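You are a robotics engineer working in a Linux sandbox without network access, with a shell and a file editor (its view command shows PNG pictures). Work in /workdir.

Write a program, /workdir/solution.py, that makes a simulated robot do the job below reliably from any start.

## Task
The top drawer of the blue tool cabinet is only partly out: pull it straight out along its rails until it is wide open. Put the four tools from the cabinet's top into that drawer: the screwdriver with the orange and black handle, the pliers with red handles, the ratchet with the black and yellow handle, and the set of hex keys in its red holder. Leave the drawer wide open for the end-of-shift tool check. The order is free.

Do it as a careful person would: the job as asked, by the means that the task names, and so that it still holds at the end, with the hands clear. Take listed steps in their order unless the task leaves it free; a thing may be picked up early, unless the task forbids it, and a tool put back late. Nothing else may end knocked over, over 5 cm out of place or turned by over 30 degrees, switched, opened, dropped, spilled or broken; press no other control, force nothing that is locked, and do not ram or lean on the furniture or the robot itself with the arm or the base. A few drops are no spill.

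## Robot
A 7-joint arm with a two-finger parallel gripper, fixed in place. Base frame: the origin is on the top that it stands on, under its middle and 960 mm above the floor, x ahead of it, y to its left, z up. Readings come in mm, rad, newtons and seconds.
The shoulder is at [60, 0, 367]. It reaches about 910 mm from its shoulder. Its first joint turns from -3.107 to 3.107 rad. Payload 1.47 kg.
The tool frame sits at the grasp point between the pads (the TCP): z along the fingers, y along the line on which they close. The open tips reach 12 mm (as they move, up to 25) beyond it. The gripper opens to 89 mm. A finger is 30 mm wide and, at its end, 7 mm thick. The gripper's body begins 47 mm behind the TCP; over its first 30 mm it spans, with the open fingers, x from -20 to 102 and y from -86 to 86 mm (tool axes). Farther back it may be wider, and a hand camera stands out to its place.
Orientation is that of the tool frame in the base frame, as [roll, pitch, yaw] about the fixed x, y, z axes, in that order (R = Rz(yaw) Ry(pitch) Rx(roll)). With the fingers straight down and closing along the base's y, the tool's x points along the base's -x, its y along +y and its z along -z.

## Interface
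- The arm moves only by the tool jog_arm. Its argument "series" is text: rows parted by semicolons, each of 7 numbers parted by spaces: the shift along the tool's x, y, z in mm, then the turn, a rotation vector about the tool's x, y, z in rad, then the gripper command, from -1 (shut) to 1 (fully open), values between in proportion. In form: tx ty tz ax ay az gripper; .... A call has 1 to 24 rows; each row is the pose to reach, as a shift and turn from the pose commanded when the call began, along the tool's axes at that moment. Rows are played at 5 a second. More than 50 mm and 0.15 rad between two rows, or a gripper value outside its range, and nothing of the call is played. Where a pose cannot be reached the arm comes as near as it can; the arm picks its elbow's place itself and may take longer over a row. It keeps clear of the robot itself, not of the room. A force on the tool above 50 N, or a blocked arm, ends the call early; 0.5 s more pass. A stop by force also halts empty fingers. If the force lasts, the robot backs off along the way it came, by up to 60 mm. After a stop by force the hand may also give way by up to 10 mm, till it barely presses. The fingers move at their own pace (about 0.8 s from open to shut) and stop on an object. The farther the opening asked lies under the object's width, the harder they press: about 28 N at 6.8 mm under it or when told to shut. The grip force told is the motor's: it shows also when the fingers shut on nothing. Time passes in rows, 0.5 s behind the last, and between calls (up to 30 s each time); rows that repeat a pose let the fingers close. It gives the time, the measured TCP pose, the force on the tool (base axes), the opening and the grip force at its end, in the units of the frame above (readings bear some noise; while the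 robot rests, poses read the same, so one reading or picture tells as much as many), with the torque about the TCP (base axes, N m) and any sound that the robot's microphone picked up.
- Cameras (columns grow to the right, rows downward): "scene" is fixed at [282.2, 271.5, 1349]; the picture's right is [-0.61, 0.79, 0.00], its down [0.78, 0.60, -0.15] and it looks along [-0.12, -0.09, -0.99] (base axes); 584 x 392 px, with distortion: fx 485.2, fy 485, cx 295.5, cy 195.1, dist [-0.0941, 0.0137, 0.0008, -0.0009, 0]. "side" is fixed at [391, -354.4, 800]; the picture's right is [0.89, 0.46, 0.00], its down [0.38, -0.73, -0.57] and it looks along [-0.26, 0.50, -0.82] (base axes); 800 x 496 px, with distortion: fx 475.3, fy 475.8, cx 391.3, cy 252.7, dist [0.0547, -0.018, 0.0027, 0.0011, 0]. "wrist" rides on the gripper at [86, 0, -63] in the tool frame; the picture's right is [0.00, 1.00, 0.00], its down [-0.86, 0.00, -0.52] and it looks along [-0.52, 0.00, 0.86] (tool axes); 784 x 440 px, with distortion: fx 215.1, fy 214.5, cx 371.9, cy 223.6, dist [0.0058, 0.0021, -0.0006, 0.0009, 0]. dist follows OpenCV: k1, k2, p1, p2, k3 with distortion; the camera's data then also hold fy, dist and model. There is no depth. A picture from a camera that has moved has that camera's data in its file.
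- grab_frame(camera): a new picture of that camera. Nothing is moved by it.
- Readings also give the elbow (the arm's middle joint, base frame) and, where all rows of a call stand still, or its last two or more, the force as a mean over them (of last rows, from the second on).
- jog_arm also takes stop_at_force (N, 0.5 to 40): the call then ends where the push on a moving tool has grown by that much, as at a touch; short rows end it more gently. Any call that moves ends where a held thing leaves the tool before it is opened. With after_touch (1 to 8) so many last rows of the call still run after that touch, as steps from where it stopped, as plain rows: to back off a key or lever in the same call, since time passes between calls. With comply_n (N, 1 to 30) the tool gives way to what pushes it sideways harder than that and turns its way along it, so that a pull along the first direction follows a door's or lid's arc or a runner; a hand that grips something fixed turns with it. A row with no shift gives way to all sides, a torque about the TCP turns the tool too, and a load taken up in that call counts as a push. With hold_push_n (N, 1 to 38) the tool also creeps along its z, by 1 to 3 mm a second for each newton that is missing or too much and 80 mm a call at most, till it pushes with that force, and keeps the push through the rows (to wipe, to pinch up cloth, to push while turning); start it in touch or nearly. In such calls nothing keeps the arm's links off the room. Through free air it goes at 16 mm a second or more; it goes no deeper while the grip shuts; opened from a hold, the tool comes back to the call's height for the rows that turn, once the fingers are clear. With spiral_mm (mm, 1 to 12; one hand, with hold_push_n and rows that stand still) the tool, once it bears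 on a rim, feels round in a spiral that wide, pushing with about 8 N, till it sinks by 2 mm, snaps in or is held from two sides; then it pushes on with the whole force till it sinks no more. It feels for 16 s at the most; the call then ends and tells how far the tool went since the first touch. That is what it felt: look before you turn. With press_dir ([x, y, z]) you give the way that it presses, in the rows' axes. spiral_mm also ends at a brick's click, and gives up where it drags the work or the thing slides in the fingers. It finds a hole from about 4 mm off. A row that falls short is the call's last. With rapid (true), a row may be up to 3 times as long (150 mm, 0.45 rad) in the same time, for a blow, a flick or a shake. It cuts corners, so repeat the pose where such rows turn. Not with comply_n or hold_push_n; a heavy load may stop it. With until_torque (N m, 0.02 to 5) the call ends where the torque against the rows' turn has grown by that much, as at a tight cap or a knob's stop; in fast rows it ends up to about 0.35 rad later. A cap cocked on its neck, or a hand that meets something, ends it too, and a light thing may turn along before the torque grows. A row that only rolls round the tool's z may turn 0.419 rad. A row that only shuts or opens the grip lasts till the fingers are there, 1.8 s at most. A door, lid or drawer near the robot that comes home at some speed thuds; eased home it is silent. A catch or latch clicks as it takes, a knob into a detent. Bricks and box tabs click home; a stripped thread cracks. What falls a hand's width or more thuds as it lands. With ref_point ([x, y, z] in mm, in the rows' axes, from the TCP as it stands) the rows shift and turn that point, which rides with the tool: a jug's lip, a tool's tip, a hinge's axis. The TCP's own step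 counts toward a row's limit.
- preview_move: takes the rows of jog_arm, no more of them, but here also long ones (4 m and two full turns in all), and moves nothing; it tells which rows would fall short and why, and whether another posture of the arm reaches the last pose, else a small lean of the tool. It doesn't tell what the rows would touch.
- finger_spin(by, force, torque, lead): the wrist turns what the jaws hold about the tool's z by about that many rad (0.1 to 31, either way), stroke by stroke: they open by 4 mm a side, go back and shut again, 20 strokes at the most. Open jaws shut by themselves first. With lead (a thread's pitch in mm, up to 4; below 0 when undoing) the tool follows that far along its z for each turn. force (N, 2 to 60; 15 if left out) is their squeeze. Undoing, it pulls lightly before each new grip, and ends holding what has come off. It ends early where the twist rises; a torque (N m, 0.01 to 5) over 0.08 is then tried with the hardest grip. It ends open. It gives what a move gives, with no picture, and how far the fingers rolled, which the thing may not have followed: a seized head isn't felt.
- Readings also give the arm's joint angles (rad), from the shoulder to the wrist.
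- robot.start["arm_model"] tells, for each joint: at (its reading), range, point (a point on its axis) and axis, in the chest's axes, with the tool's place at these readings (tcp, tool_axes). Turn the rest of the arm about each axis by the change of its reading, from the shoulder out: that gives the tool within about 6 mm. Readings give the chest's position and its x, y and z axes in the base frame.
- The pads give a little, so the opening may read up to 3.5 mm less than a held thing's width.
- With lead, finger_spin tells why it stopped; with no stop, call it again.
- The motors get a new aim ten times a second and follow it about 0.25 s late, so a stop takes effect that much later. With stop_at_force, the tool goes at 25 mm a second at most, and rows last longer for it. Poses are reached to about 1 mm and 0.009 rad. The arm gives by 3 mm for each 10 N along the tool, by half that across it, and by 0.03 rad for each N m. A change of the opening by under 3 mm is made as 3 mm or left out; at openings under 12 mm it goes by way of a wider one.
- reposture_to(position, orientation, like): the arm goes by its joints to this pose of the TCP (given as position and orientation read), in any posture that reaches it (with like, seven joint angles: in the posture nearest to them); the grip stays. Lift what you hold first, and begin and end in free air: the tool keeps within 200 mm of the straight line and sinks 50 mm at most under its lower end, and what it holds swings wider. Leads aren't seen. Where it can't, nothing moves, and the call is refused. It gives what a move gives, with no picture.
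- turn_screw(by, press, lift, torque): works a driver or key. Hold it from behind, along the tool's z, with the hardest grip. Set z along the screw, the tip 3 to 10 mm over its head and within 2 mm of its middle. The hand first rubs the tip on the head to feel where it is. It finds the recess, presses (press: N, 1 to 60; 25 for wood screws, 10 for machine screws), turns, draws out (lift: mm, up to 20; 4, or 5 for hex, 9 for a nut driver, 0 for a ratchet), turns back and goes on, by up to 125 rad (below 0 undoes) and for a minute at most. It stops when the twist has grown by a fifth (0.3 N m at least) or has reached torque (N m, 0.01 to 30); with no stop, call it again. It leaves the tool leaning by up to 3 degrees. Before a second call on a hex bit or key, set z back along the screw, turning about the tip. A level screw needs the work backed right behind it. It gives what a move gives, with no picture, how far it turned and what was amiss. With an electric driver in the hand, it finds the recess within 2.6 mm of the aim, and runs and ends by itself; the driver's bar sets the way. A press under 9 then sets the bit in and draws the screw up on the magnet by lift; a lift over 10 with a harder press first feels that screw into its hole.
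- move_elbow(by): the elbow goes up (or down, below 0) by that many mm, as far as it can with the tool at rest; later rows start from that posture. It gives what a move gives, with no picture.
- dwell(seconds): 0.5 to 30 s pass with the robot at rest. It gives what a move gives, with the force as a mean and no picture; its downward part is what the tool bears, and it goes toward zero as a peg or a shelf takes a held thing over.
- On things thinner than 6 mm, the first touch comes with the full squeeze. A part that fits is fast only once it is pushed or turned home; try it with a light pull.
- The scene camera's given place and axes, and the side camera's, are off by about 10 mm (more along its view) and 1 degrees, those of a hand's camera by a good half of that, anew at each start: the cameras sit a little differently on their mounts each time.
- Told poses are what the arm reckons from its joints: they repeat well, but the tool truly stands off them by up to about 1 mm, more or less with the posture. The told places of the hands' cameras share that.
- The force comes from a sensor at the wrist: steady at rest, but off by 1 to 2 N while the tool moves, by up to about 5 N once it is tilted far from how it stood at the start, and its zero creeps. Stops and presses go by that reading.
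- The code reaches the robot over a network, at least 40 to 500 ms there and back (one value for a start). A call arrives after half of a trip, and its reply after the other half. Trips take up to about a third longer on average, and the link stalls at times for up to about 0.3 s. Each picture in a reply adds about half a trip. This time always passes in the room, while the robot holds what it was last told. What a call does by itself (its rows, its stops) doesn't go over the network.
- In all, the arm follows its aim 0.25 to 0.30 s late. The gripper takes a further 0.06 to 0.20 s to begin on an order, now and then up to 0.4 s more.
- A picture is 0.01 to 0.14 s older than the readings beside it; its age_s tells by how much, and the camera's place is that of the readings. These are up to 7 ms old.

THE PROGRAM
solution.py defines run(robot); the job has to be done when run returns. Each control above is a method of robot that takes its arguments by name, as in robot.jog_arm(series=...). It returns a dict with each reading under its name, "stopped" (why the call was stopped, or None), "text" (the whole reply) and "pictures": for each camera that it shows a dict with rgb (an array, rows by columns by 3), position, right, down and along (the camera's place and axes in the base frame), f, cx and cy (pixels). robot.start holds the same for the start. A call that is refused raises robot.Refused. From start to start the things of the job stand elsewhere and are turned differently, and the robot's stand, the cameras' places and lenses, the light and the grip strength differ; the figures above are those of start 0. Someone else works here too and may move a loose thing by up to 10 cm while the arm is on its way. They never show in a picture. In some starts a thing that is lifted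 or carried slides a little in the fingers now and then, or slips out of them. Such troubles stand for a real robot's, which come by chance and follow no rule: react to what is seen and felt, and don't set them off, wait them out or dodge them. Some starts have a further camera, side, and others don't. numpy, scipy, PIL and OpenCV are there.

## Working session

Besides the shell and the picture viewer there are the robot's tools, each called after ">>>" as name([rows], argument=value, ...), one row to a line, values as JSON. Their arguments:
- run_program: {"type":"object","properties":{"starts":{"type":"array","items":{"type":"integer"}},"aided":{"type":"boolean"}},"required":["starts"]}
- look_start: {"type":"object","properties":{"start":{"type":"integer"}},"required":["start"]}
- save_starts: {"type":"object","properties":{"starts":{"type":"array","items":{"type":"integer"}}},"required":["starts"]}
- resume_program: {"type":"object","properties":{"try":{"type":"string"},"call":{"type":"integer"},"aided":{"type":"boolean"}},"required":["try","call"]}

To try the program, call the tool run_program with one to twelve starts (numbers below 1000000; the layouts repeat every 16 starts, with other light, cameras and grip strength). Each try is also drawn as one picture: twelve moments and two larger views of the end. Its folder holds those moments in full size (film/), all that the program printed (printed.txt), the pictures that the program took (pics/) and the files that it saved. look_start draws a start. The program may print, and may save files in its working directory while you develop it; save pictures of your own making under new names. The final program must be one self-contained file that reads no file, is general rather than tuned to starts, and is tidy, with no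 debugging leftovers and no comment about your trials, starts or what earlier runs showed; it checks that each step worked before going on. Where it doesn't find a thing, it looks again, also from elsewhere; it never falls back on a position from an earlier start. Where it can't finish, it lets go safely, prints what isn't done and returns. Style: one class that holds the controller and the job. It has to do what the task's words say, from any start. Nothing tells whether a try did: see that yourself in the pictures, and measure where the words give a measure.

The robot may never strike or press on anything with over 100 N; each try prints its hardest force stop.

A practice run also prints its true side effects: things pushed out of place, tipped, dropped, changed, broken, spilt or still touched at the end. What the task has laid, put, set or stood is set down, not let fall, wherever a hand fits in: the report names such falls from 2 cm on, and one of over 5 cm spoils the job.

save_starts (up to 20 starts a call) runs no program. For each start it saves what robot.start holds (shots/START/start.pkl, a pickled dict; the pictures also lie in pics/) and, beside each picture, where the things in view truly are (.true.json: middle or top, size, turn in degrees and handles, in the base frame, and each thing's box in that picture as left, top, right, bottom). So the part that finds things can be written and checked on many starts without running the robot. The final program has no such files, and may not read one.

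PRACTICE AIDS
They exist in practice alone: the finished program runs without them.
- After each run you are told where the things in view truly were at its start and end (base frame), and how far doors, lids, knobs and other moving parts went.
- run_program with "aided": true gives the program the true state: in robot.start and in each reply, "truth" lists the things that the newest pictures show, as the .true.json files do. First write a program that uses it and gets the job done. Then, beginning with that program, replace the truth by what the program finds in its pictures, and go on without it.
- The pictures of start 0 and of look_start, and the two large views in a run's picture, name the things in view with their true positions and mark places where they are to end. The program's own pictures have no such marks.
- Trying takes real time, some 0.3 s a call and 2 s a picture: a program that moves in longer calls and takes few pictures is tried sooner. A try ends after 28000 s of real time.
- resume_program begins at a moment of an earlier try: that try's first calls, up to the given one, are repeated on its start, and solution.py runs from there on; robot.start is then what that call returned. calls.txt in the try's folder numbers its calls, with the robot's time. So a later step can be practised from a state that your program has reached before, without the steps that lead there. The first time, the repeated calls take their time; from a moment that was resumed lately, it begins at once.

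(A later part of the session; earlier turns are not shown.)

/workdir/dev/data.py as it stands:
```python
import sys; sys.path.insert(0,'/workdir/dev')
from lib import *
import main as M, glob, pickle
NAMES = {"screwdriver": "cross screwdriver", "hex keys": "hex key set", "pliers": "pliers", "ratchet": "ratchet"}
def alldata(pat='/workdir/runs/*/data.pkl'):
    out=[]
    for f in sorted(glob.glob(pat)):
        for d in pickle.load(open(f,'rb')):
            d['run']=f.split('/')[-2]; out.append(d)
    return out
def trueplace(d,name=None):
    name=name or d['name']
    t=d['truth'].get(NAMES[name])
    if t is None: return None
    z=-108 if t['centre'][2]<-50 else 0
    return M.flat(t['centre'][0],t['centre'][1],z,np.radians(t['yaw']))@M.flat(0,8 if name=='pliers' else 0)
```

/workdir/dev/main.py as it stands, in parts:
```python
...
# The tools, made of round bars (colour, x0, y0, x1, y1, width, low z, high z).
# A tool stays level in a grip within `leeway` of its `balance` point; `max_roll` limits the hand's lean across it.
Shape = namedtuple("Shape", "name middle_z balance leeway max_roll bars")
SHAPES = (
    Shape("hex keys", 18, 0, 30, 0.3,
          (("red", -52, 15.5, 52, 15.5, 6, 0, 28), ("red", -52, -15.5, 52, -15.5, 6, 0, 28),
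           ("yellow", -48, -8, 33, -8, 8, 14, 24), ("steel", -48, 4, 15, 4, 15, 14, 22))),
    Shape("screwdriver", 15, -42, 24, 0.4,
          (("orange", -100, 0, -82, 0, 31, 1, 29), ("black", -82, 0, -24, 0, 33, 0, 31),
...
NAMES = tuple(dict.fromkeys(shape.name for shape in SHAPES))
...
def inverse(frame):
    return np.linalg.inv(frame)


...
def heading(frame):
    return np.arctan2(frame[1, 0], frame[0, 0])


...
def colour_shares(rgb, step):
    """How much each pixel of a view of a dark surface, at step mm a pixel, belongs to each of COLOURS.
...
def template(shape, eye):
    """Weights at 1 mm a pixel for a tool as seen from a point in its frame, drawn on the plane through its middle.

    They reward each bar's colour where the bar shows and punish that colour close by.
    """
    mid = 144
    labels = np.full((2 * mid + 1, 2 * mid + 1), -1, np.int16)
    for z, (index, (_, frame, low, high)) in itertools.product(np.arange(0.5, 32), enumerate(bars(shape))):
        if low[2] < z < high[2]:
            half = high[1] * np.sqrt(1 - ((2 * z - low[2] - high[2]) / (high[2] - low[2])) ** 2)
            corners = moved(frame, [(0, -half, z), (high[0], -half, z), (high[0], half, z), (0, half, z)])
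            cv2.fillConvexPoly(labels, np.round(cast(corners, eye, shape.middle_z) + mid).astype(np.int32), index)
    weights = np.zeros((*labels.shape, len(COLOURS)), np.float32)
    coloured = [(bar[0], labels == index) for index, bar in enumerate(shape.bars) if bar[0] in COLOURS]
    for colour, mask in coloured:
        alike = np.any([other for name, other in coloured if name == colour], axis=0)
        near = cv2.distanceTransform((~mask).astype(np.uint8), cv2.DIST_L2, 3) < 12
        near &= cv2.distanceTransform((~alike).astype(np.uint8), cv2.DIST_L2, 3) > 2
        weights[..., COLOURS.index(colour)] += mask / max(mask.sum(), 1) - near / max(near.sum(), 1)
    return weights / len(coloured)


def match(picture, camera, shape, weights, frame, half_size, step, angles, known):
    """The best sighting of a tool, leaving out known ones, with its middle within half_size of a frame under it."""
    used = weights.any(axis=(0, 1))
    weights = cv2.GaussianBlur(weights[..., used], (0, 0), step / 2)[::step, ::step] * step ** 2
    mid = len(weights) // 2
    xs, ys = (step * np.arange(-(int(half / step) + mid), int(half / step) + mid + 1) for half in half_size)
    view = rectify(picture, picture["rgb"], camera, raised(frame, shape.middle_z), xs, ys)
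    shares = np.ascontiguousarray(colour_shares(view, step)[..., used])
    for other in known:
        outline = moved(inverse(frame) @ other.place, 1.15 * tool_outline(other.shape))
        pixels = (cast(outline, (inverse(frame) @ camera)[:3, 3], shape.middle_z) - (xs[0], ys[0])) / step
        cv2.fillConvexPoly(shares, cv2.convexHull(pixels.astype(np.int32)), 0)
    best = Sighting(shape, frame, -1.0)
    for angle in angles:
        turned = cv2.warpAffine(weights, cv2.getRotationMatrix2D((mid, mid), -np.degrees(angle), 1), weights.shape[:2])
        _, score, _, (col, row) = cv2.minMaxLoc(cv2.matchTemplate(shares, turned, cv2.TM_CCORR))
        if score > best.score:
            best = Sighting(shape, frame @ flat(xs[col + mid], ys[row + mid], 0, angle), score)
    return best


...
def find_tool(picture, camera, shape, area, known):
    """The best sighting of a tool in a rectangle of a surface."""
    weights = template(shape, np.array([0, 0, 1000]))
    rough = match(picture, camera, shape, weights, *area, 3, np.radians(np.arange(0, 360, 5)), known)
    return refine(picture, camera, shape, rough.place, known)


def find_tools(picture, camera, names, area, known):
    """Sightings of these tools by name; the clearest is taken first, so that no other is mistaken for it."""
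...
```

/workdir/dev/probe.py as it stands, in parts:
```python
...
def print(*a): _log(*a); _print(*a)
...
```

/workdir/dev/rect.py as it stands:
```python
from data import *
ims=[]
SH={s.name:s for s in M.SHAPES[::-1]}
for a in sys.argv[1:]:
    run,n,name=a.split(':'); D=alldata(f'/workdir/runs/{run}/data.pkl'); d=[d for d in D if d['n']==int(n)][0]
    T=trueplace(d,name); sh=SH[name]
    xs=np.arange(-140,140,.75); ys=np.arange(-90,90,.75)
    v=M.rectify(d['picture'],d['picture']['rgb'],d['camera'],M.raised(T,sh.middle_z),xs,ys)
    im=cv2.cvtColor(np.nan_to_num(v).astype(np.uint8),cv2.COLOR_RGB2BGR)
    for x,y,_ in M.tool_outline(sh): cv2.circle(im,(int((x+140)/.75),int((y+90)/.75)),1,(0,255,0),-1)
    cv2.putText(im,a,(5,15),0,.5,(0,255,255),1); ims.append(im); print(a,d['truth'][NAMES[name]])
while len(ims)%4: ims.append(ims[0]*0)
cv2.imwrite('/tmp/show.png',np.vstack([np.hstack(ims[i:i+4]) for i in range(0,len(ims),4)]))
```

```bash
cd /workdir && cat dev/main.py dev/probe.py > solution.py && cd dev && python -c "
from data import *
D=alldata('/workdir/runs/022_start5/data.pkl')
for d in D[-8:]: print(d['n'],d['name'],d['half'],d['truth'][NAMES['hex keys']])
"
```

```text
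88 hex keys (288.0, np.float64(193.75)) {'name': 'hex key set', 'centre': [319.0, 39.0, 18.0], 'size': [105.0, 36.0, 28.0], 'yaw': -175.0, 'tilt': 90, 'foot_top_z': [0.0, 36.0]}
90 hex keys (288.0, np.float64(193.75)) {'name': 'hex key set', 'centre': [319.0, 39.0, 18.0], 'size': [105.0, 36.0, 28.0], 'yaw': -175.0, 'tilt': 90, 'foot_top_z': [0.0, 36.0]}
92 hex keys (288.0, np.float64(193.75)) {'name': 'hex key set', 'centre': [319.0, 39.0, 18.0], 'size': [105.0, 36.0, 28.0], 'yaw': -175.0, 'tilt': 90, 'foot_top_z': [0.0, 36.0]}
94 hex keys (340.0, 230.0) {'name': 'hex key set', 'centre': [319.0, 39.0, 18.0], 'size': [105.0, 36.0, 28.0], 'yaw': -175.0, 'tilt': 90, 'foot_top_z': [0.0, 36.0]}
96 hex keys (340.0, 230.0) {'name': 'hex key set', 'centre': [319.0, 39.0, 18.0], 'size': [105.0, 36.0, 28.0], 'yaw': -175.0, 'tilt': 90, 'foot_top_z': [0.0, 36.0]}
98 hex keys (340.0, 230.0) {'name': 'hex key set', 'centre': [319.0, 39.0, 18.0], 'size': [105.0, 36.0, 28.0], 'yaw': -175.0, 'tilt': 90, 'foot_top_z': [0.0, 36.0]}
100 hex keys (340.0, 230.0) {'name': 'hex key set', 'centre': [319.0, 39.0, 18.0], 'size': [105.0, 36.0, 28.0], 'yaw': -175.0, 'tilt': 90, 'foot_top_z': [0.0, 36.0]}
102 hex keys (340.0, 230.0) {'name': 'hex key set', 'centre': [319.0, 39.0, 18.0], 'size': [105.0, 36.0, 28.0], 'yaw': -175.0, 'tilt': 90, 'foot_top_z': [0.0, 36.0]}
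```

```bash
cd /workdir/dev && python rect.py 022_start5:94:"hex keys" 022_start5:96:"hex keys" 022_start5:98:"hex keys" 022_start5:100:"hex keys" 022_start5:102:"hex keys" >/dev/null; cat data.py
```

```text
import sys; sys.path.insert(0,'/workdir/dev')
from lib import *
import main as M, glob, pickle
NAMES = {"screwdriver": "cross screwdriver", "hex keys": "hex key set", "pliers": "pliers", "ratchet": "ratchet"}
def alldata(pat='/workdir/runs/*/data.pkl'):
    out=[]
    for f in sorted(glob.glob(pat)):
        for d in pickle.load(open(f,'rb')):
            d['run']=f.split('/')[-2]; out.append(d)
    return out
def trueplace(d,name=None):
    name=name or d['name']
    t=d['truth'].get(NAMES[name])
    if t is None: return None
    z=-108 if t['centre'][2]<-50 else 0
    return M.flat(t['centre'][0],t['centre'][1],z,np.radians(t['yaw']))@M.flat(0,8 if name=='pliers' else 0)
```

View /tmp/show.png

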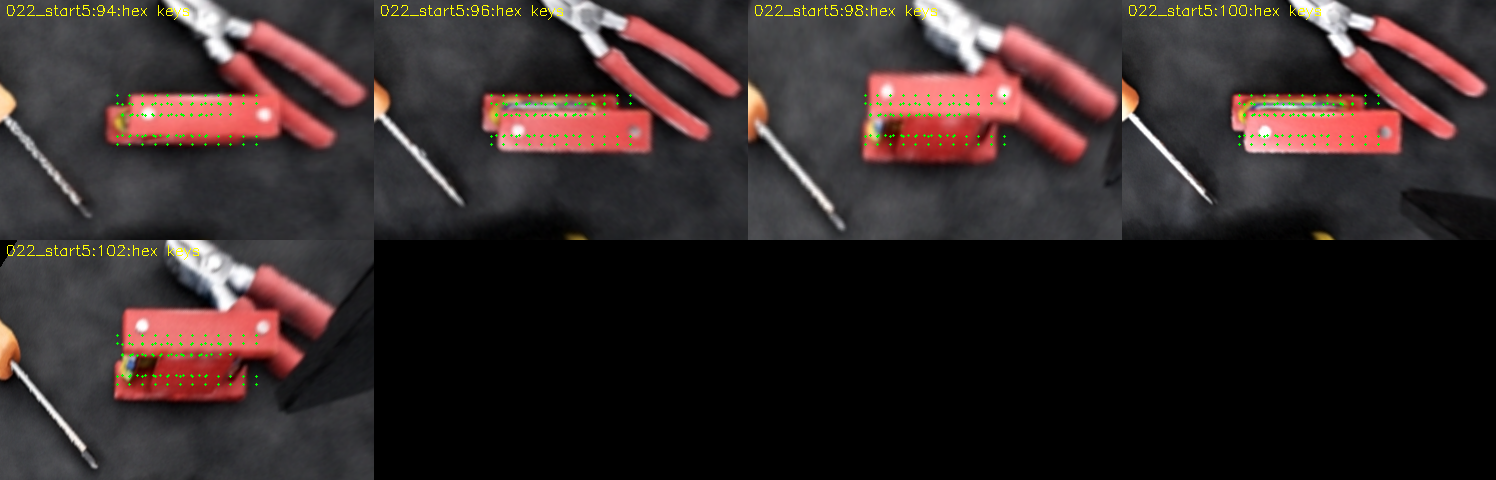

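```bash
cd /workdir/dev && python - <<'E'
s=open('main.py').read()
s=s.replace('''    Shape("screwdriver", 15,''','''    Shape("hex keys", 20, 0, 30, 0.2,
          (("red", -52, 0, 52, 0, 30, 0, 36), ("steel", -45, 0, -37, 0, 8, 34, 37), ("steel", 37, 0, 45, 0, 8, 34, 37))),
    Shape("screwdriver", 15,''')
s=s.replace("np.arange(0.5, 32)","np.arange(0.5, 37)")
open('main.py','w').write(s)
E
python -c "
from data import *
D=alldata('/workdir/runs/022_start5/data.pkl')
seen=set()
for d in D:
    if d['n'] in seen or d['half'][0]<130: continue
    seen.add(d['n'])
    out=[]
    for sh in M.SHAPES[:2]:
        s=M.find_tool(d['picture'],d['camera'],sh,(d['frame'],d['half']),[])
        T=trueplace(d,'hex keys'); E=M.inverse(T)@s.place
        out.append((round(s.score,2),E[:2,3].round(1).tolist(),round(np.degrees(M.heading(E)))))
    print(d['n'],d['truth'][NAMES['hex keys']].get('tilt'),out)
"
```

```text
21 0 [(0.83, [-0.2, 1.8], 0), (0.5, [103.5, -315.4], -170)]
36 0 [(0.83, [1.3, -0.7], 0), (0.5, [41.2, -178.5], -180)]
52 0 [(0.76, [1.5, -1.8], -1), (0.5, [44.6, -132.2], 178)]
67 90 [(0.34, [81.4, -25.9], -140), (0.55, [0.0, -0.9], -180)]
69 90 [(0.33, [82.5, -30.7], -143), (0.43, [-122.4, -151.1], 175)]
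71 90 [(0.0, [-162.9, -415.6], -106), (0.24, [-168.1, -109.0], -96)]
73 90 [(0.12, [-21.5, -539.3], 156), (0.22, [-22.9, -501.3], -90)]
76 90 [(0.34, [81.3, -26.0], -140), (0.53, [0.0, 0.1], -180)]
78 90 [(0.33, [83.3, -30.1], -143), (0.49, [-125.3, -149.9], 175)]
80 90 [(0.26, [-76.0, 119.0], -1), (0.33, [-1.0, -5.3], 4)]
82 90 [(0.33, [80.3, -31.0], -143), (0.48, [0.1, 0.3], -179)]
84 90 [(0.22, [-83.2, 118.5], -1), (0.46, [-63.7, 279.5], 175)]
86 90 [(0.0, [-167.7, -444.1], -101), (0.23, [-163.5, -150.5], -89)]
88 90 [(0.09, [-18.7, -540.2], 151), (0.2, [-25.0, -502.1], -89)]
90 90 [(0.06, [103.5, -541.9], 96), (0.12, [-113.5, -492.2], -115)]
92 90 [(0.2, [198.4, -166.4], 175), (0.42, [-118.0, -146.2], 175)]
94 90 [(0.34, [81.4, -25.9], -140), (0.51, [0.3, 0.1], -180)]
96 90 [(0.33, [83.1, -31.5], -143), (0.44, [-126.4, -150.8], 175)]
98 90 [(0.25, [-78.0, 119.1], -1), (0.45, [-94.8, 291.1], 175)]
100 90 [(0.33, [79.5, -31.6], -143), (0.51, [29.5, -158.7], 175)]
102 90 [(0.23, [-83.2, 118.5], -2), (0.47, [-59.7, 279.2], 175)]
```

```bash
cd /workdir/dev && cat > /tmp/hx.py <<'E'
import sys; sys.path.insert(0,'/workdir/dev')
from data import *
D=alldata('/workdir/runs/022_start5/data.pkl')
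V=[M.Shape("hex keys",20,0,30,0.2,(("red", -52, 0, 52, 0, 30, 0, 36),)),
 M.Shape("hex keys",20,0,30,0.2,(("red", -52, 0, 52, 0, 32, 0, 30),("red", -52, 0, 52, 0, 28, 30, 36))),
 M.Shape("hex keys",20,0,30,0.2,(("red", -52, 0, 52, 0, 28, 0, 6),("red", -52, 0, 52, 0, 28, 30, 36))),
 M.Shape("hex keys",20,0,30,0.2,(("red", -52, 0, -17, 0, 32, 0, 36),("red", -17, 0, 17, 0, 32, 0, 36),("red", 17, 0, 52, 0, 32, 0, 36),("steel", -45, 0, -37, 0, 8, 34, 37))),
]
seen=set()
for d in D:
    if d['n'] in seen or d['half'][0]<130: continue
    seen.add(d['n'])
    out=[]
    for sh in V:
        s=M.find_tool(d['picture'],d['camera'],sh,(d['frame'],d['half']),[])
        T=trueplace(d,'hex keys'); E=M.inverse(T)@s.place
        out.append(f"{s.score:.2f} {E[0,3]:5.0f} {E[1,3]:5.0f} {np.degrees(M.heading(E)):4.0f} |")
    print(d['n'],d['truth'][NAMES['hex keys']].get('tilt'),*out)
E
python /tmp/hx.py
```

```text
21 0 0.41   102  -169 -127 | 0.31   111  -180 -119 | 0.41   117  -179 -119 | 0.46    91  -181   54 |
36 0 0.37   105   -72 -140 | 0.30    59   -29 -138 | 0.40    88   -57 -146 | 0.37    71   -71   26 |
52 0 0.37   110   -27 -142 | 0.38   108   -32   36 | 0.39    93   -13 -148 | 0.36    76   -26   24 |
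67 90 0.65    17    -2  178 | 0.73    -3     0 -180 | 0.36    82   -32 -148 | 0.67     0    -1    0 |
69 90 0.70     1     6 -180 | 0.61    -1     0 -177 | 0.66    -1     0 -179 | 0.61     0     4    5 |
71 90 0.00   424  -167  169 | 0.00   424  -167  169 | 0.00   424  -167  169 | 0.18  -168  -109  -96 |
73 90 0.00   424  -167  169 | 0.00   424  -167  169 | 0.00   424  -167  169 | 0.16   -18  -502   85 |
76 90 0.65    17    -2  178 | 0.73    -2    -0 -180 | 0.36    82   -32 -149 | 0.68     0    -1    0 |
78 90 0.68     0     6 -179 | 0.60    -1     0 -177 | 0.66    -1     0 -179 | 0.62     0     4    5 |
80 90 0.45    84   -24 -144 | 0.44    81   -24 -149 | 0.47    83   -25 -144 | 0.37    77   -28   19 |
82 90 0.68     0     5 -178 | 0.59    34     8  174 | 0.64    -1     0 -179 | 0.65     0     3    5 |
84 90 0.52    -3     2 -139 | 0.51     1    -5  174 | 0.55     2     7 -179 | 0.43     4    -8   -6 |
86 90 0.00   424  -167  169 | 0.00   424  -167  169 | 0.00   424  -167  169 | 0.17  -163  -150  -89 |
88 90 0.00   424  -167  169 | 0.00   424  -167  169 | 0.00   424  -167  169 | 0.14   -20  -502   85 |
90 90 0.00   166  -397 -176 | 0.00   103  -408  -11 | 0.00   163  -416  169 | 0.09   319  -546   85 |
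92 90 0.00    67  -322  -21 | 0.00   121  -307 -171 | 0.00   113  -310  174 | 0.16  -174  -193   -5 |
94 90 0.67    17    -1  178 | 0.74    14    -1  178 | 0.37    82   -32 -148 | 0.69     0    -1    0 |
96 90 0.69     1     6 -180 | 0.60    -1     0 -177 | 0.65     0     0 -179 | 0.61     0     4    5 |
98 90 0.46    84   -24 -144 | 0.45    81   -24 -149 | 0.47    83   -25 -144 | 0.37    77   -28   19 |
100 90 0.68     0     5 -178 | 0.58    35     8  174 | 0.64    -1     0 -180 | 0.66     0     3    5 |
102 90 0.51    -3     2 -139 | 0.53    -0     4 -178 | 0.54     2     7 -179 | 0.35     4    -8   -1 |
```

```bash
cd /workdir/dev && python - <<'E'
s=open('main.py').read()
s=s.replace('''    Shape("hex keys", 20, 0, 30, 0.2,
          (("red", -52, 0, 52, 0, 30, 0, 36), ("steel", -45, 0, -37, 0, 8, 34, 37), ("steel", 37, 0, 45, 0, 8, 34, 37))),
''','''    Shape("hex keys", 20, 0, 20, 0.2, (("red", -52, 0, 52, 0, 31, 0, 36),)),
''')
s=s.replace('''# A tool stays level in a grip within `leeway` of its `balance` point; `max_roll` limits the hand's lean across it.
''','''# A tool stays level in a grip within `leeway` of its `balance` point; `max_roll` limits the hand's lean across it.
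# The hex keys may lie upright or tipped over, and the pliers shut or spread.
''')
open('main.py','w').write(s)
E
cd /workdir && cat dev/main.py dev/probe.py > solution.py; cd dev; time timeout 570 python ev.py '014*' '021*'
```

```text
multiprocessing.pool.RemoteTraceback: 
"""
Traceback (most recent call last):
  File "/workdir/dev/ev.py", line 34, in go
    LOG.clear(); found=M.find_tools(d['picture'],d['camera'],set(NAMES),(d['frame'],d['half']),[])
                       ~~~~~~~~~~~~^^^^^^^^^^^^^^^^^^^^^^^^^^^^^^^^^^^^^^^^^^^^^^^^^^^^^^^^^^^^^^^
  File "/workdir/dev/main.py", line 393, in find_tools
    else find_tool(picture, camera, other.shape, area, [*known, *found.values()])
         ~~~~~~~~~^^^^^^^^^^^^^^^^^^^^^^^^^^^^^^^^^^^^^^^^^^^^^^^^^^^^^^^^^^^^^^^
  File "/workdir/dev/ev.py", line 22, in ft
    s=_f(*a); LOG.append(s); return s
  File "/workdir/dev/main.py", line 382, in find_tool
    rough = match(picture, camera, shape, weights, *area, 3, np.radians(np.arange(0, 360, 5)), known)
  File "/workdir/dev/main.py", line 363, in match
    cv2.fillConvexPoly(shares, cv2.convexHull(pixels.astype(np.int32)), 0)
    ~~~~~~~~~~~~~~~~~~^^^^^^^^^^^^^^^^^^^^^^^^^^^^^^^^^^^^^^^^^^^^^^^^^^^^
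cv2.error: OpenCV(4.12.0) :-1: error: (-5:Bad argument) in function 'fillConvexPoly'
> Overload resolution failed:
>  - Layout of the output array img is incompatible with cv::Mat
>  - Expected Ptr<cv::UMat> for argument 'img'

"""

The above exception was the direct cause of the following exception:

Traceback (most recent call last):
  File "/workdir/dev/ev.py", line 41, in <module>
    with mp.Pool(2) as p: R=sum(p.map(go,range(len(items)),1),[])
                                ~~~~~^^^^^^^^^^^^^^^^^^^^^^^^
cv2.error: OpenCV(4.12.0) :-1: error: (-5:Bad argument) in function 'fillConvexPoly'
> Overload resolution failed:
>  - Layout of the output array img is incompatible with cv::Mat
>  - Expected Ptr<cv::UMat> for argument 'img'


real	8m17.792s
user	15m49.435s
sys	0m20.929s
```

```bash
cd /workdir/dev && python - <<'E'
s=open('main.py').read()
s=s.replace("shares = np.ascontiguousarray(colour_shares(view, step)[..., used])","shares = colour_shares(view, step)[..., used].copy()")
open('main.py','w').write(s)
E
cat > /tmp/t1.py <<'E'
import sys,time; sys.path.insert(0,'/workdir/dev')
from data import *
D=alldata('/workdir/runs/022_start5/data.pkl')
seen=set()
for d in D:
    if d['n'] in seen or d['half'][0]<130: continue
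    seen.add(d['n'])
    t=time.process_time()
    f=M.find_tools(d['picture'],d['camera'],set(NAMES),(d['frame'],d['half']),[])
    out=[]
    for k,s in f.items():
        E=M.inverse(trueplace(d,k))@s.place
        out.append(f"{k}/{M.SHAPES.index(s.shape)} {s.score:.2f} {E[0,3]:4.0f} {E[1,3]:4.0f} {np.degrees(M.heading(E)):4.0f} |")
    print(d['n'],round(time.process_time()-t,1),*out)
E
python /tmp/t1.py
```

```text
21 5.2 pliers/4 0.86   -2   -1    2 | hex keys/0 0.83   -0    2    0 | ratchet/3 0.81    3    0   -1 | screwdriver/2 0.78   -1    1    2 |
36 5.6 pliers/4 0.87   -1   -1    2 | hex keys/0 0.83    1   -1    0 | screwdriver/2 0.82   -1    1    1 | ratchet/3 0.81    3    0   -1 |
52 5.5 pliers/4 0.84   -1   -1    2 | ratchet/3 0.80    3    0   -1 | screwdriver/2 0.77   -1    1    2 | hex keys/0 0.76    1   -2   -1 |
67 6.3 ratchet/3 0.80    3    0   -1 | screwdriver/2 0.80   -1    1    1 | pliers/4 0.78   -1   -0    2 | hex keys/1 0.68   16   -1  177 |
69 7.3 pliers/4 0.79   -2   -1    0 | screwdriver/2 0.77   -2    0   -1 | ratchet/3 0.76    2    0   -2 | hex keys/1 0.69    0    5 -179 |
71 4.6
73 4.4
76 5.8 ratchet/3 0.82    2    0   -1 | screwdriver/2 0.81   -1    1    1 | pliers/4 0.79   -2   -0    2 | hex keys/1 0.67   17   -1  178 |
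78 6.3 pliers/4 0.80   -2   -1    0 | ratchet/3 0.78    2    0   -2 | screwdriver/2 0.71   -2    0    0 | hex keys/1 0.67    0    5 -178 |
80 6.8 screwdriver/2 0.82   -1    0    2 | pliers/4 0.79   -1    0    2 | ratchet/3 0.70    1    0    0 | hex keys/1 0.62   -3   10 -180 |
82 7.1 pliers/4 0.79   -1   -1    0 | ratchet/3 0.67    2    0   -2 | hex keys/1 0.66   -1    3 -176 |
84 7.1 ratchet/3 0.76    1    0    0 | screwdriver/2 0.53   -0   -0    2 | pliers/4 0.53   -1    2    3 | hex keys/1 0.51   -4    3 -139 |
86 4.3
88 4.5
90 4.9
92 5.0
94 5.8 screwdriver/2 0.84   -1    1    1 | ratchet/3 0.83    3    0   -1 | pliers/4 0.79   -2   -0    2 | hex keys/1 0.70   17   -1  178 |
96 6.7 pliers/4 0.79   -2   -1    0 | screwdriver/2 0.79   -3   -1    0 | ratchet/3 0.79    2    0   -2 | hex keys/1 0.68    1    5 -179 |
98 6.1 screwdriver/2 0.83   -1    0    2 | pliers/4 0.80   -1    0    2 | ratchet/3 0.75    1    0    0 | hex keys/1 0.61   -3   10 -179 |
100 6.1 pliers/4 0.79   -1   -1    0 | hex keys/1 0.67    0    5 -178 | ratchet/3 0.66    2    0   -3 |
102 7.0 ratchet/3 0.75    0    0    0 | pliers/4 0.54   -0    2    3 | screwdriver/2 0.53   -0   -0    2 | hex keys/1 0.51   -3    2 -139 |
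```

>>> run_program(starts=[11,0,3,4,12,13], aided=true)

```text
start 11: the program crashed; ended at 311 s after 158 calls; force stops 0; side effects: none; picture: runs/023_start11/film.png
truly, at the start (base frame, mm): top tool cabinet drawer middle [324.0, 42.0, -88.0], slid to 130.0 (shut 0.0, open 375.0); cross screwdriver middle [424.0, -212.0, 15.0], turned 45.0 degrees; pliers middle [230.0, 29.0, 8.0], turned 134.0 degrees; ratchet middle [200.0, -206.0, 16.0], turned -29.0 degrees; hex key set middle [172.0, -370.0, 14.0], turned 87.0 degrees
truly, at the end (base frame, mm): top tool cabinet drawer middle [498.0, 215.0, -88.0], slid to 375.0 (shut 0.0, open 375.0); cross screwdriver middle [572.0, 95.0, -93.0], turned -45.0 degrees; top tool cabinet drawer inside top [434.0, 151.0, -108.0], turned 135.0 degrees; pliers middle [628.0, 147.0, -100.0], turned 135.0 degrees; ratchet middle [466.0, 301.0, -92.0], turned -46.0 degrees; hex key set middle [418.0, 248.0, -94.0], turned 134.0 degrees
truly, parts that move: top tool cabinet drawer slides from 0 (shut) to 375 (open) mm: 130 at the start, 130 to 375 on the way, 375 at the end
CAB [327.7  44.3] -45.48 mount [-0.9  2.5 11.9] [ 0.04 -0.04 -0.02]
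Looking again: the screwdriver no longer lay where last seen.
slide ratchet True
Looking again: a move ended early (stopped in row 4: the held thing left the tool; the commanded pose is now the measured one).
Traceback (most recent call last):
  File "solution.py", line 947, in run
    _job = _Job(_Spy(robot)); _job.run()
                              ~~~~~~~~^^
  File "solution.py", line 870, in run
    self.stow_tools()
    ~~~~~~~~~~~~~~~^^
  File "solution.py", line 851, in stow_tools
    self.stowed &= self.search(set(NAMES), DRAWER_VIEWS, self.drawer_area())
                   ~~~~~~~~~~~^^^^^^^^^^^^^^^^^^^^^^^^^^^^^^^^^^^^^^^^^^^^^^
  File "solution.py", line 561, in search
    found |= self.spot(self.go_to_view(*view), (names | also) - found, area)
             ~~~~~~~~~^^^^^^^^^^^^^^^^^^^^^^^^^^^^^^^^^^^^^^^^^^^^^^^^^^^^^^
  File "solution.py", line 552, in spot
    found = find_tools(picture, camera_pose(picture) @ self.mount, names, area, known)
  File "solution.py", line 393, in find_tools
    else find_tool(picture, camera, other.shape, area, [*known, *found.values()])
         ~~~~~~~~~^^^^^^^^^^^^^^^^^^^^^^^^^^^^^^^^^^^^^^^^^^^^^^^^^^^^^^^^^^^^^^^
  File "solution.py", line 916, in find_tool
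    s = _find_tool(picture, camera, shape, area, known); _area = None
  File "solution.py", line 382, in find_tool
    rough = match(picture, camera, shape, weights, *area, 3, np.radians(np.arange(0, 360, 5)), known)
  File "solution.py", line 363, in match
    cv2.fillConvexPoly(shares, cv2.convexHull(pixels.astype(np.int32)), 0)
    ~~~~~~~~~~~~~~~~~~^^^^^^^^^^^^^^^^^^^^^^^^^^^^^^^^^^^^^^^^^^^^^^^^^^^^
cv2.error: OpenCV(4.12.0) :-1: error: (-5:Bad argument) in function 'fillConvexPoly'
> Overload resolution failed:
>  - Layout of the output array img is incompatible with cv::Mat
>  - Expected Ptr<cv::UMat> for argument 'img'

start 0: the program ran to its end; ended at 292 s after 134 calls; force stops 0; side effects: none; picture: runs/023_start0/film.png
truly, at the start (base frame, mm): top tool cabinet drawer middle [200.0, 209.0, -88.0], slid to 130.0 (shut 0.0, open 375.0); cross screwdriver middle [471.0, 94.0, 15.0], turned -112.0 degrees; pliers middle [247.0, 97.0, 8.0], turned -160.0 degrees; ratchet middle [390.0, -120.0, 16.0], turned 129.0 degrees; hex key set middle [259.0, -118.0, 14.0], turned 88.0 degrees
truly, at the end (base frame, mm): top tool cabinet drawer middle [200.0, 454.0, -88.0], slid to 375.0 (shut 0.0, open 375.0); cross screwdriver middle [329.0, 489.0, -93.0], turned -180.0 degrees; top tool cabinet drawer inside top [200.0, 364.0, -108.0], turned -180.0 degrees; pliers middle [163.0, 83.0, 8.0], turned -83.0 degrees; ratchet middle [111.0, 487.0, -92.0], turned 180.0 degrees; hex key set middle [335.0, 420.0, -94.0], turned -180.0 degrees
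truly, parts that move: top tool cabinet drawer slides from 0 (shut) to 375 (open) mm: 130 at the start, 130 to 375 on the way, 375 at the end; second tool cabinet drawer slides from 0 (shut) to 375 (open) mm: 0 at the start, 0 to 0 on the way, 0 at the end
CAB [198.4 208.8] 0.55 mount [-0.9  1.6 -1.6] [ 0.22 -0.51 -0.09]
Looking again: the fingers met something on their way down to the pliers.
Looking again: there was no room to grip the pliers.
Looking again: there was no room to grip the pliers.
Looking again: there was no room to grip the pliers.
Looking again: there was no room to grip the pliers.
Looking again: there was no room to grip the pliers.
Looking again: there was no room to grip the pliers.
Looking again: there was no room to grip the pliers.
Looking again: there was no room to grip the pliers.
Looking again: there was no room to grip the pliers.
Not done: the pliers didn't show in the drawer.
cpu 81.3

start 3: the program crashed; ended at 49 s after 22 calls; force stops 0; side effects: none; picture: runs/023_start3/film.png
truly, at the start (base frame, mm): top tool cabinet drawer middle [200.0, 209.0, -88.0], slid to 130.0 (shut 0.0, open 375.0); cross screwdriver middle [484.0, 53.0, 15.0], turned -97.0 degrees; pliers middle [382.0, 106.0, 8.0], turned -96.0 degrees; ratchet middle [282.0, 33.0, 16.0], turned -90.0 degrees; hex key set middle [448.0, -94.0, 14.0], turned 10.0 degrees
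truly, at the end (base frame, mm): top tool cabinet drawer middle [200.0, 454.0, -88.0], slid to 374.8 (shut 0.0, open 375.0); cross screwdriver middle [484.0, 53.0, 15.0], turned -97.0 degrees; top tool cabinet drawer inside top [200.0, 364.0, -108.0], turned -180.0 degrees; pliers middle [382.0, 106.0, 8.0], turned -96.0 degrees; ratchet middle [282.0, 33.0, 16.0], turned -90.0 degrees; hex key set middle [448.0, -94.0, 14.0], turned 10.0 degrees
truly, parts that move: top tool cabinet drawer slides from 0 (shut) to 375 (open) mm: 130 at the start, 130 to 374.8 on the way, 374.8 at the end
CAB [200.7 210.6] -0.01 mount [ 0.7  3.9 -8.5] [-0.55  0.16  0.06]
Traceback (most recent call last):
  File "solution.py", line 947, in run
    _job = _Job(_Spy(robot)); _job.run()
                              ~~~~~~~~^^
  File "solution.py", line 870, in run
    self.stow_tools()
    ~~~~~~~~~~~~~~~^^
  File "solution.py", line 849, in stow_tools
    self.stow_next()
    ~~~~~~~~~~~~~~^^
  File "solution.py", line 835, in stow_next
    self.locate(names)
    ~~~~~~~~~~~^^^^^^^
  File "solution.py", line 569, in locate
    self.search(names - set(self.seen), TOP_VIEWS[:count], self.top_area())
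    ~~~~~~~~~~~^^^^^^^^^^^^^^^^^^^^^^^^^^^^^^^^^^^^^^^^^^^^^^^^^^^^^^^^^^^^
  File "solution.py", line 561, in search
    found |= self.spot(self.go_to_view(*view), (names | also) - found, area)
             ~~~~~~~~~^^^^^^^^^^^^^^^^^^^^^^^^^^^^^^^^^^^^^^^^^^^^^^^^^^^^^^
  File "solution.py", line 552, in spot
    found = find_tools(picture, camera_pose(picture) @ self.mount, names, area, known)
  File "solution.py", line 393, in find_tools
    else find_tool(picture, camera, other.shape, area, [*known, *found.values()])
         ~~~~~~~~~^^^^^^^^^^^^^^^^^^^^^^^^^^^^^^^^^^^^^^^^^^^^^^^^^^^^^^^^^^^^^^^
  File "solution.py", line 916, in find_tool
    s = _find_tool(picture, camera, shape, area, known); _area = None
  File "solution.py", line 382, in find_tool
    rough = match(picture, camera, shape, weights, *area, 3, np.radians(np.arange(0, 360, 5)), known)
  File "solution.py", line 363, in match
    cv2.fillConvexPoly(shares, cv2.convexHull(pixels.astype(np.int32)), 0)
    ~~~~~~~~~~~~~~~~~~^^^^^^^^^^^^^^^^^^^^^^^^^^^^^^^^^^^^^^^^^^^^^^^^^^^^
cv2.error: OpenCV(4.12.0) :-1: error: (-5:Bad argument) in function 'fillConvexPoly'
> Overload resolution failed:
>  - Layout of the output array img is incompatible with cv::Mat
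>  - Expected Ptr<cv::UMat> for argument 'img'

start 4: the program crashed; ended at 229 s after 110 calls; force stops 0; side effects: none; picture: runs/023_start4/film.png
truly, at the start (base frame, mm): top tool cabinet drawer middle [360.0, 77.0, -88.0], slid to 130.0 (shut 0.0, open 375.0); cross screwdriver middle [447.0, -202.0, 15.0], turned -136.0 degrees; top tool cabinet drawer inside top [296.0, 13.0, -108.0], turned 135.0 degrees; pliers middle [268.0, 27.0, 8.0], turned -148.0 degrees; ratchet middle [356.0, -122.0, 16.0], turned -176.0 degrees; hex key set middle [150.0, -235.0, 14.0], turned 60.0 degrees
truly, at the end (base frame, mm): top tool cabinet drawer middle [533.0, 250.0, -88.0], slid to 375.0 (shut 0.0, open 375.0); cross screwdriver middle [605.0, 128.0, -93.0], turned 135.0 degrees; top tool cabinet drawer inside top [470.0, 187.0, -108.0], turned 135.0 degrees; pliers middle [661.0, 181.0, -100.0], turned 135.0 degrees; ratchet middle [499.0, 334.0, -92.0], turned 134.0 degrees; hex key set middle [452.0, 283.0, -94.0], turned 135.0 degrees
truly, parts that move: top tool cabinet drawer slides from 0 (shut) to 375 (open) mm: 130 at the start, 130 to 375 on the way, 375 at the end; second tool cabinet drawer slides from 0 (shut) to 375 (open) mm: 0 at the start, 0 to 0 on the way, 0 at the end; third tool cabinet drawer slides from 0 (shut) to 375 (open) mm: 0 at the start, 0 to 0 on the way, 0 at the end; fourth tool cabinet drawer slides from 0 (shut) to 375 (open) mm: 0 at the start, 0 to 0 on the way, 0 at the end
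CAB [362.8  77.8] -45.28 mount [10.5 -2.2  6.5] [ 0.26 -0.04 -0.07]
Traceback (most recent call last):
  File "solution.py", line 947, in run
    _job = _Job(_Spy(robot)); _job.run()
                              ~~~~~~~~^^
  File "solution.py", line 870, in run
    self.stow_tools()
    ~~~~~~~~~~~~~~~^^
  File "solution.py", line 851, in stow_tools
    self.stowed &= self.search(set(NAMES), DRAWER_VIEWS, self.drawer_area())
                   ~~~~~~~~~~~^^^^^^^^^^^^^^^^^^^^^^^^^^^^^^^^^^^^^^^^^^^^^^
  File "solution.py", line 561, in search
    found |= self.spot(self.go_to_view(*view), (names | also) - found, area)
             ~~~~~~~~~^^^^^^^^^^^^^^^^^^^^^^^^^^^^^^^^^^^^^^^^^^^^^^^^^^^^^^
  File "solution.py", line 552, in spot
    found = find_tools(picture, camera_pose(picture) @ self.mount, names, area, known)
  File "solution.py", line 393, in find_tools
    else find_tool(picture, camera, other.shape, area, [*known, *found.values()])
         ~~~~~~~~~^^^^^^^^^^^^^^^^^^^^^^^^^^^^^^^^^^^^^^^^^^^^^^^^^^^^^^^^^^^^^^^
  File "solution.py", line 916, in find_tool
    s = _find_tool(picture, camera, shape, area, known); _area = None
  File "solution.py", line 382, in find_tool
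    rough = match(picture, camera, shape, weights, *area, 3, np.radians(np.arange(0, 360, 5)), known)
  File "solution.py", line 363, in match
    cv2.fillConvexPoly(shares, cv2.convexHull(pixels.astype(np.int32)), 0)
    ~~~~~~~~~~~~~~~~~~^^^^^^^^^^^^^^^^^^^^^^^^^^^^^^^^^^^^^^^^^^^^^^^^^^^^
cv2.error: OpenCV(4.12.0) :-1: error: (-5:Bad argument) in function 'fillConvexPoly'
> Overload resolution failed:
>  - Layout of the output array img is incompatible with cv::Mat
>  - Expected Ptr<cv::UMat> for argument 'img'

start 12: the program crashed; ended at 52 s after 21 calls; force stops 0; side effects: none; picture: runs/023_start12/film.png
truly, at the start (base frame, mm): top tool cabinet drawer middle [200.0, 209.0, -88.0], slid to 130.0 (shut 0.0, open 375.0); cross screwdriver middle [450.0, 100.0, 15.0], turned 90.0 degrees; pliers middle [296.0, 52.0, 8.0], turned -174.0 degrees; ratchet middle [307.0, -58.0, 16.0], turned -19.0 degrees; hex key set middle [462.0, -146.0, 14.0], turned 86.0 degrees
truly, at the end (base frame, mm): top tool cabinet drawer middle [200.0, 454.0, -88.0], slid to 375.0 (shut 0.0, open 375.0); cross screwdriver middle [450.0, 100.0, 15.0], turned 90.0 degrees; top tool cabinet drawer inside top [200.0, 364.0, -108.0], turned -180.0 degrees; pliers middle [296.0, 52.0, 8.0], turned -174.0 degrees; ratchet middle [307.0, -58.0, 16.0], turned -19.0 degrees; hex key set middle [462.0, -146.0, 14.0], turned 86.0 degrees
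truly, parts that move: top tool cabinet drawer slides from 0 (shut) to 375 (open) mm: 130 at the start, 130 to 375 on the way, 375 at the end; second tool cabinet drawer slides from 0 (shut) to 375 (open) mm: 0 at the start, 0 to 0 on the way, 0 at the end; third tool cabinet drawer slides from 0 (shut) to 375 (open) mm: 0 at the start, 0 to 0 on the way, 0 at the end
CAB [199.5 211.5] -0.2 mount [2.1 4.  1.4] [-0.31 -0.46 -0.2 ]
Traceback (most recent call last):
  File "solution.py", line 947, in run
    _job = _Job(_Spy(robot)); _job.run()
                              ~~~~~~~~^^
  File "solution.py", line 870, in run
    self.stow_tools()
    ~~~~~~~~~~~~~~~^^
  File "solution.py", line 849, in stow_tools
    self.stow_next()
    ~~~~~~~~~~~~~~^^
  File "solution.py", line 835, in stow_next
    self.locate(names)
    ~~~~~~~~~~~^^^^^^^
  File "solution.py", line 569, in locate
    self.search(names - set(self.seen), TOP_VIEWS[:count], self.top_area())
    ~~~~~~~~~~~^^^^^^^^^^^^^^^^^^^^^^^^^^^^^^^^^^^^^^^^^^^^^^^^^^^^^^^^^^^^
  File "solution.py", line 561, in search
    found |= self.spot(self.go_to_view(*view), (names | also) - found, area)
             ~~~~~~~~~^^^^^^^^^^^^^^^^^^^^^^^^^^^^^^^^^^^^^^^^^^^^^^^^^^^^^^
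  File "solution.py", line 552, in spot
    found = find_tools(picture, camera_pose(picture) @ self.mount, names, area, known)
  File "solution.py", line 393, in find_tools
    else find_tool(picture, camera, other.shape, area, [*known, *found.values()])
         ~~~~~~~~~^^^^^^^^^^^^^^^^^^^^^^^^^^^^^^^^^^^^^^^^^^^^^^^^^^^^^^^^^^^^^^^
  File "solution.py", line 916, in find_tool
    s = _find_tool(picture, camera, shape, area, known); _area = None
  File "solution.py", line 382, in find_tool
    rough = match(picture, camera, shape, weights, *area, 3, np.radians(np.arange(0, 360, 5)), known)
  File "solution.py", line 363, in match
    cv2.fillConvexPoly(shares, cv2.convexHull(pixels.astype(np.int32)), 0)
    ~~~~~~~~~~~~~~~~~~^^^^^^^^^^^^^^^^^^^^^^^^^^^^^^^^^^^^^^^^^^^^^^^^^^^^
cv2.error: OpenCV(4.12.0) :-1: error: (-5:Bad argument) in function 'fillConvexPoly'
> Overload resolution failed:
>  - Layout of the output array img is incompatible with cv::Mat
>  - Expected Ptr<cv::UMat> for argument 'img'

start 13: the program crashed; ended at 43 s after 20 calls; force stops 0; side effects: none; picture: runs/023_start13/film.png
truly, at the start (base frame, mm): top tool cabinet drawer middle [200.0, 209.0, -88.0], slid to 130.0 (shut 0.0, open 375.0); cross screwdriver middle [471.0, 100.0, 15.0], turned 96.0 degrees; pliers middle [355.0, 81.0, 8.0], turned -64.0 degrees; ratchet middle [234.0, -140.0, 16.0], turned 80.0 degrees; hex key set middle [458.0, -148.0, 14.0], turned 159.0 degrees
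truly, at the end (base frame, mm): top tool cabinet drawer middle [200.0, 454.0, -88.0], slid to 375.0 (shut 0.0, open 375.0); cross screwdriver middle [471.0, 100.0, 15.0], turned 96.0 degrees; top tool cabinet drawer inside top [200.0, 364.0, -108.0], turned 180.0 degrees; pliers middle [355.0, 81.0, 8.0], turned -64.0 degrees; ratchet middle [234.0, -140.0, 16.0], turned 80.0 degrees; hex key set middle [458.0, -148.0, 14.0], turned 159.0 degrees
truly, parts that move: top tool cabinet drawer slides from 0 (shut) to 375 (open) mm: 130 at the start, 130 to 375 on the way, 375 at the end; third tool cabinet drawer slides from 0 (shut) to 375 (open) mm: 0 at the start, 0 to 0 on the way, 0 at the end; fourth tool cabinet drawer slides from 0 (shut) to 375 (open) mm: 0 at the start, 0 to 0 on the way, 0 at the end
CAB [200. 210.] 0.11 mount [ 1.6 -1.6  3.9] [-0.25  0.53  0.09]
Traceback (most recent call last):
  File "solution.py", line 947, in run
    _job = _Job(_Spy(robot)); _job.run()
                              ~~~~~~~~^^
  File "solution.py", line 870, in run
    self.stow_tools()
    ~~~~~~~~~~~~~~~^^
  File "solution.py", line 849, in stow_tools
    self.stow_next()
    ~~~~~~~~~~~~~~^^
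  File "solution.py", line 835, in stow_next
    self.locate(names)
    ~~~~~~~~~~~^^^^^^^
  File "solution.py", line 569, in locate
    self.search(names - set(self.seen), TOP_VIEWS[:count], self.top_area())
    ~~~~~~~~~~~^^^^^^^^^^^^^^^^^^^^^^^^^^^^^^^^^^^^^^^^^^^^^^^^^^^^^^^^^^^^
  File "solution.py", line 561, in search
    found |= self.spot(self.go_to_view(*view), (names | also) - found, area)
             ~~~~~~~~~^^^^^^^^^^^^^^^^^^^^^^^^^^^^^^^^^^^^^^^^^^^^^^^^^^^^^^
  File "solution.py", line 552, in spot
    found = find_tools(picture, camera_pose(picture) @ self.mount, names, area, known)
  File "solution.py", line 393, in find_tools
    else find_tool(picture, camera, other.shape, area, [*known, *found.values()])
         ~~~~~~~~~^^^^^^^^^^^^^^^^^^^^^^^^^^^^^^^^^^^^^^^^^^^^^^^^^^^^^^^^^^^^^^^
  File "solution.py", line 916, in find_tool
    s = _find_tool(picture, camera, shape, area, known); _area = None
  File "solution.py", line 382, in find_tool
    rough = match(picture, camera, shape, weights, *area, 3, np.radians(np.arange(0, 360, 5)), known)
  File "solution.py", line 363, in match
    cv2.fillConvexPoly(shares, cv2.convexHull(pixels.astype(np.int32)), 0)
    ~~~~~~~~~~~~~~~~~~^^^^^^^^^^^^^^^^^^^^^^^^^^^^^^^^^^^^^^^^^^^^^^^^^^^^
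cv2.error: OpenCV(4.12.0) :-1: error: (-5:Bad argument) in function 'fillConvexPoly'
> Overload resolution failed:
>  - Layout of the output array img is incompatible with cv::Mat
>  - Expected Ptr<cv::UMat> for argument 'img'
```

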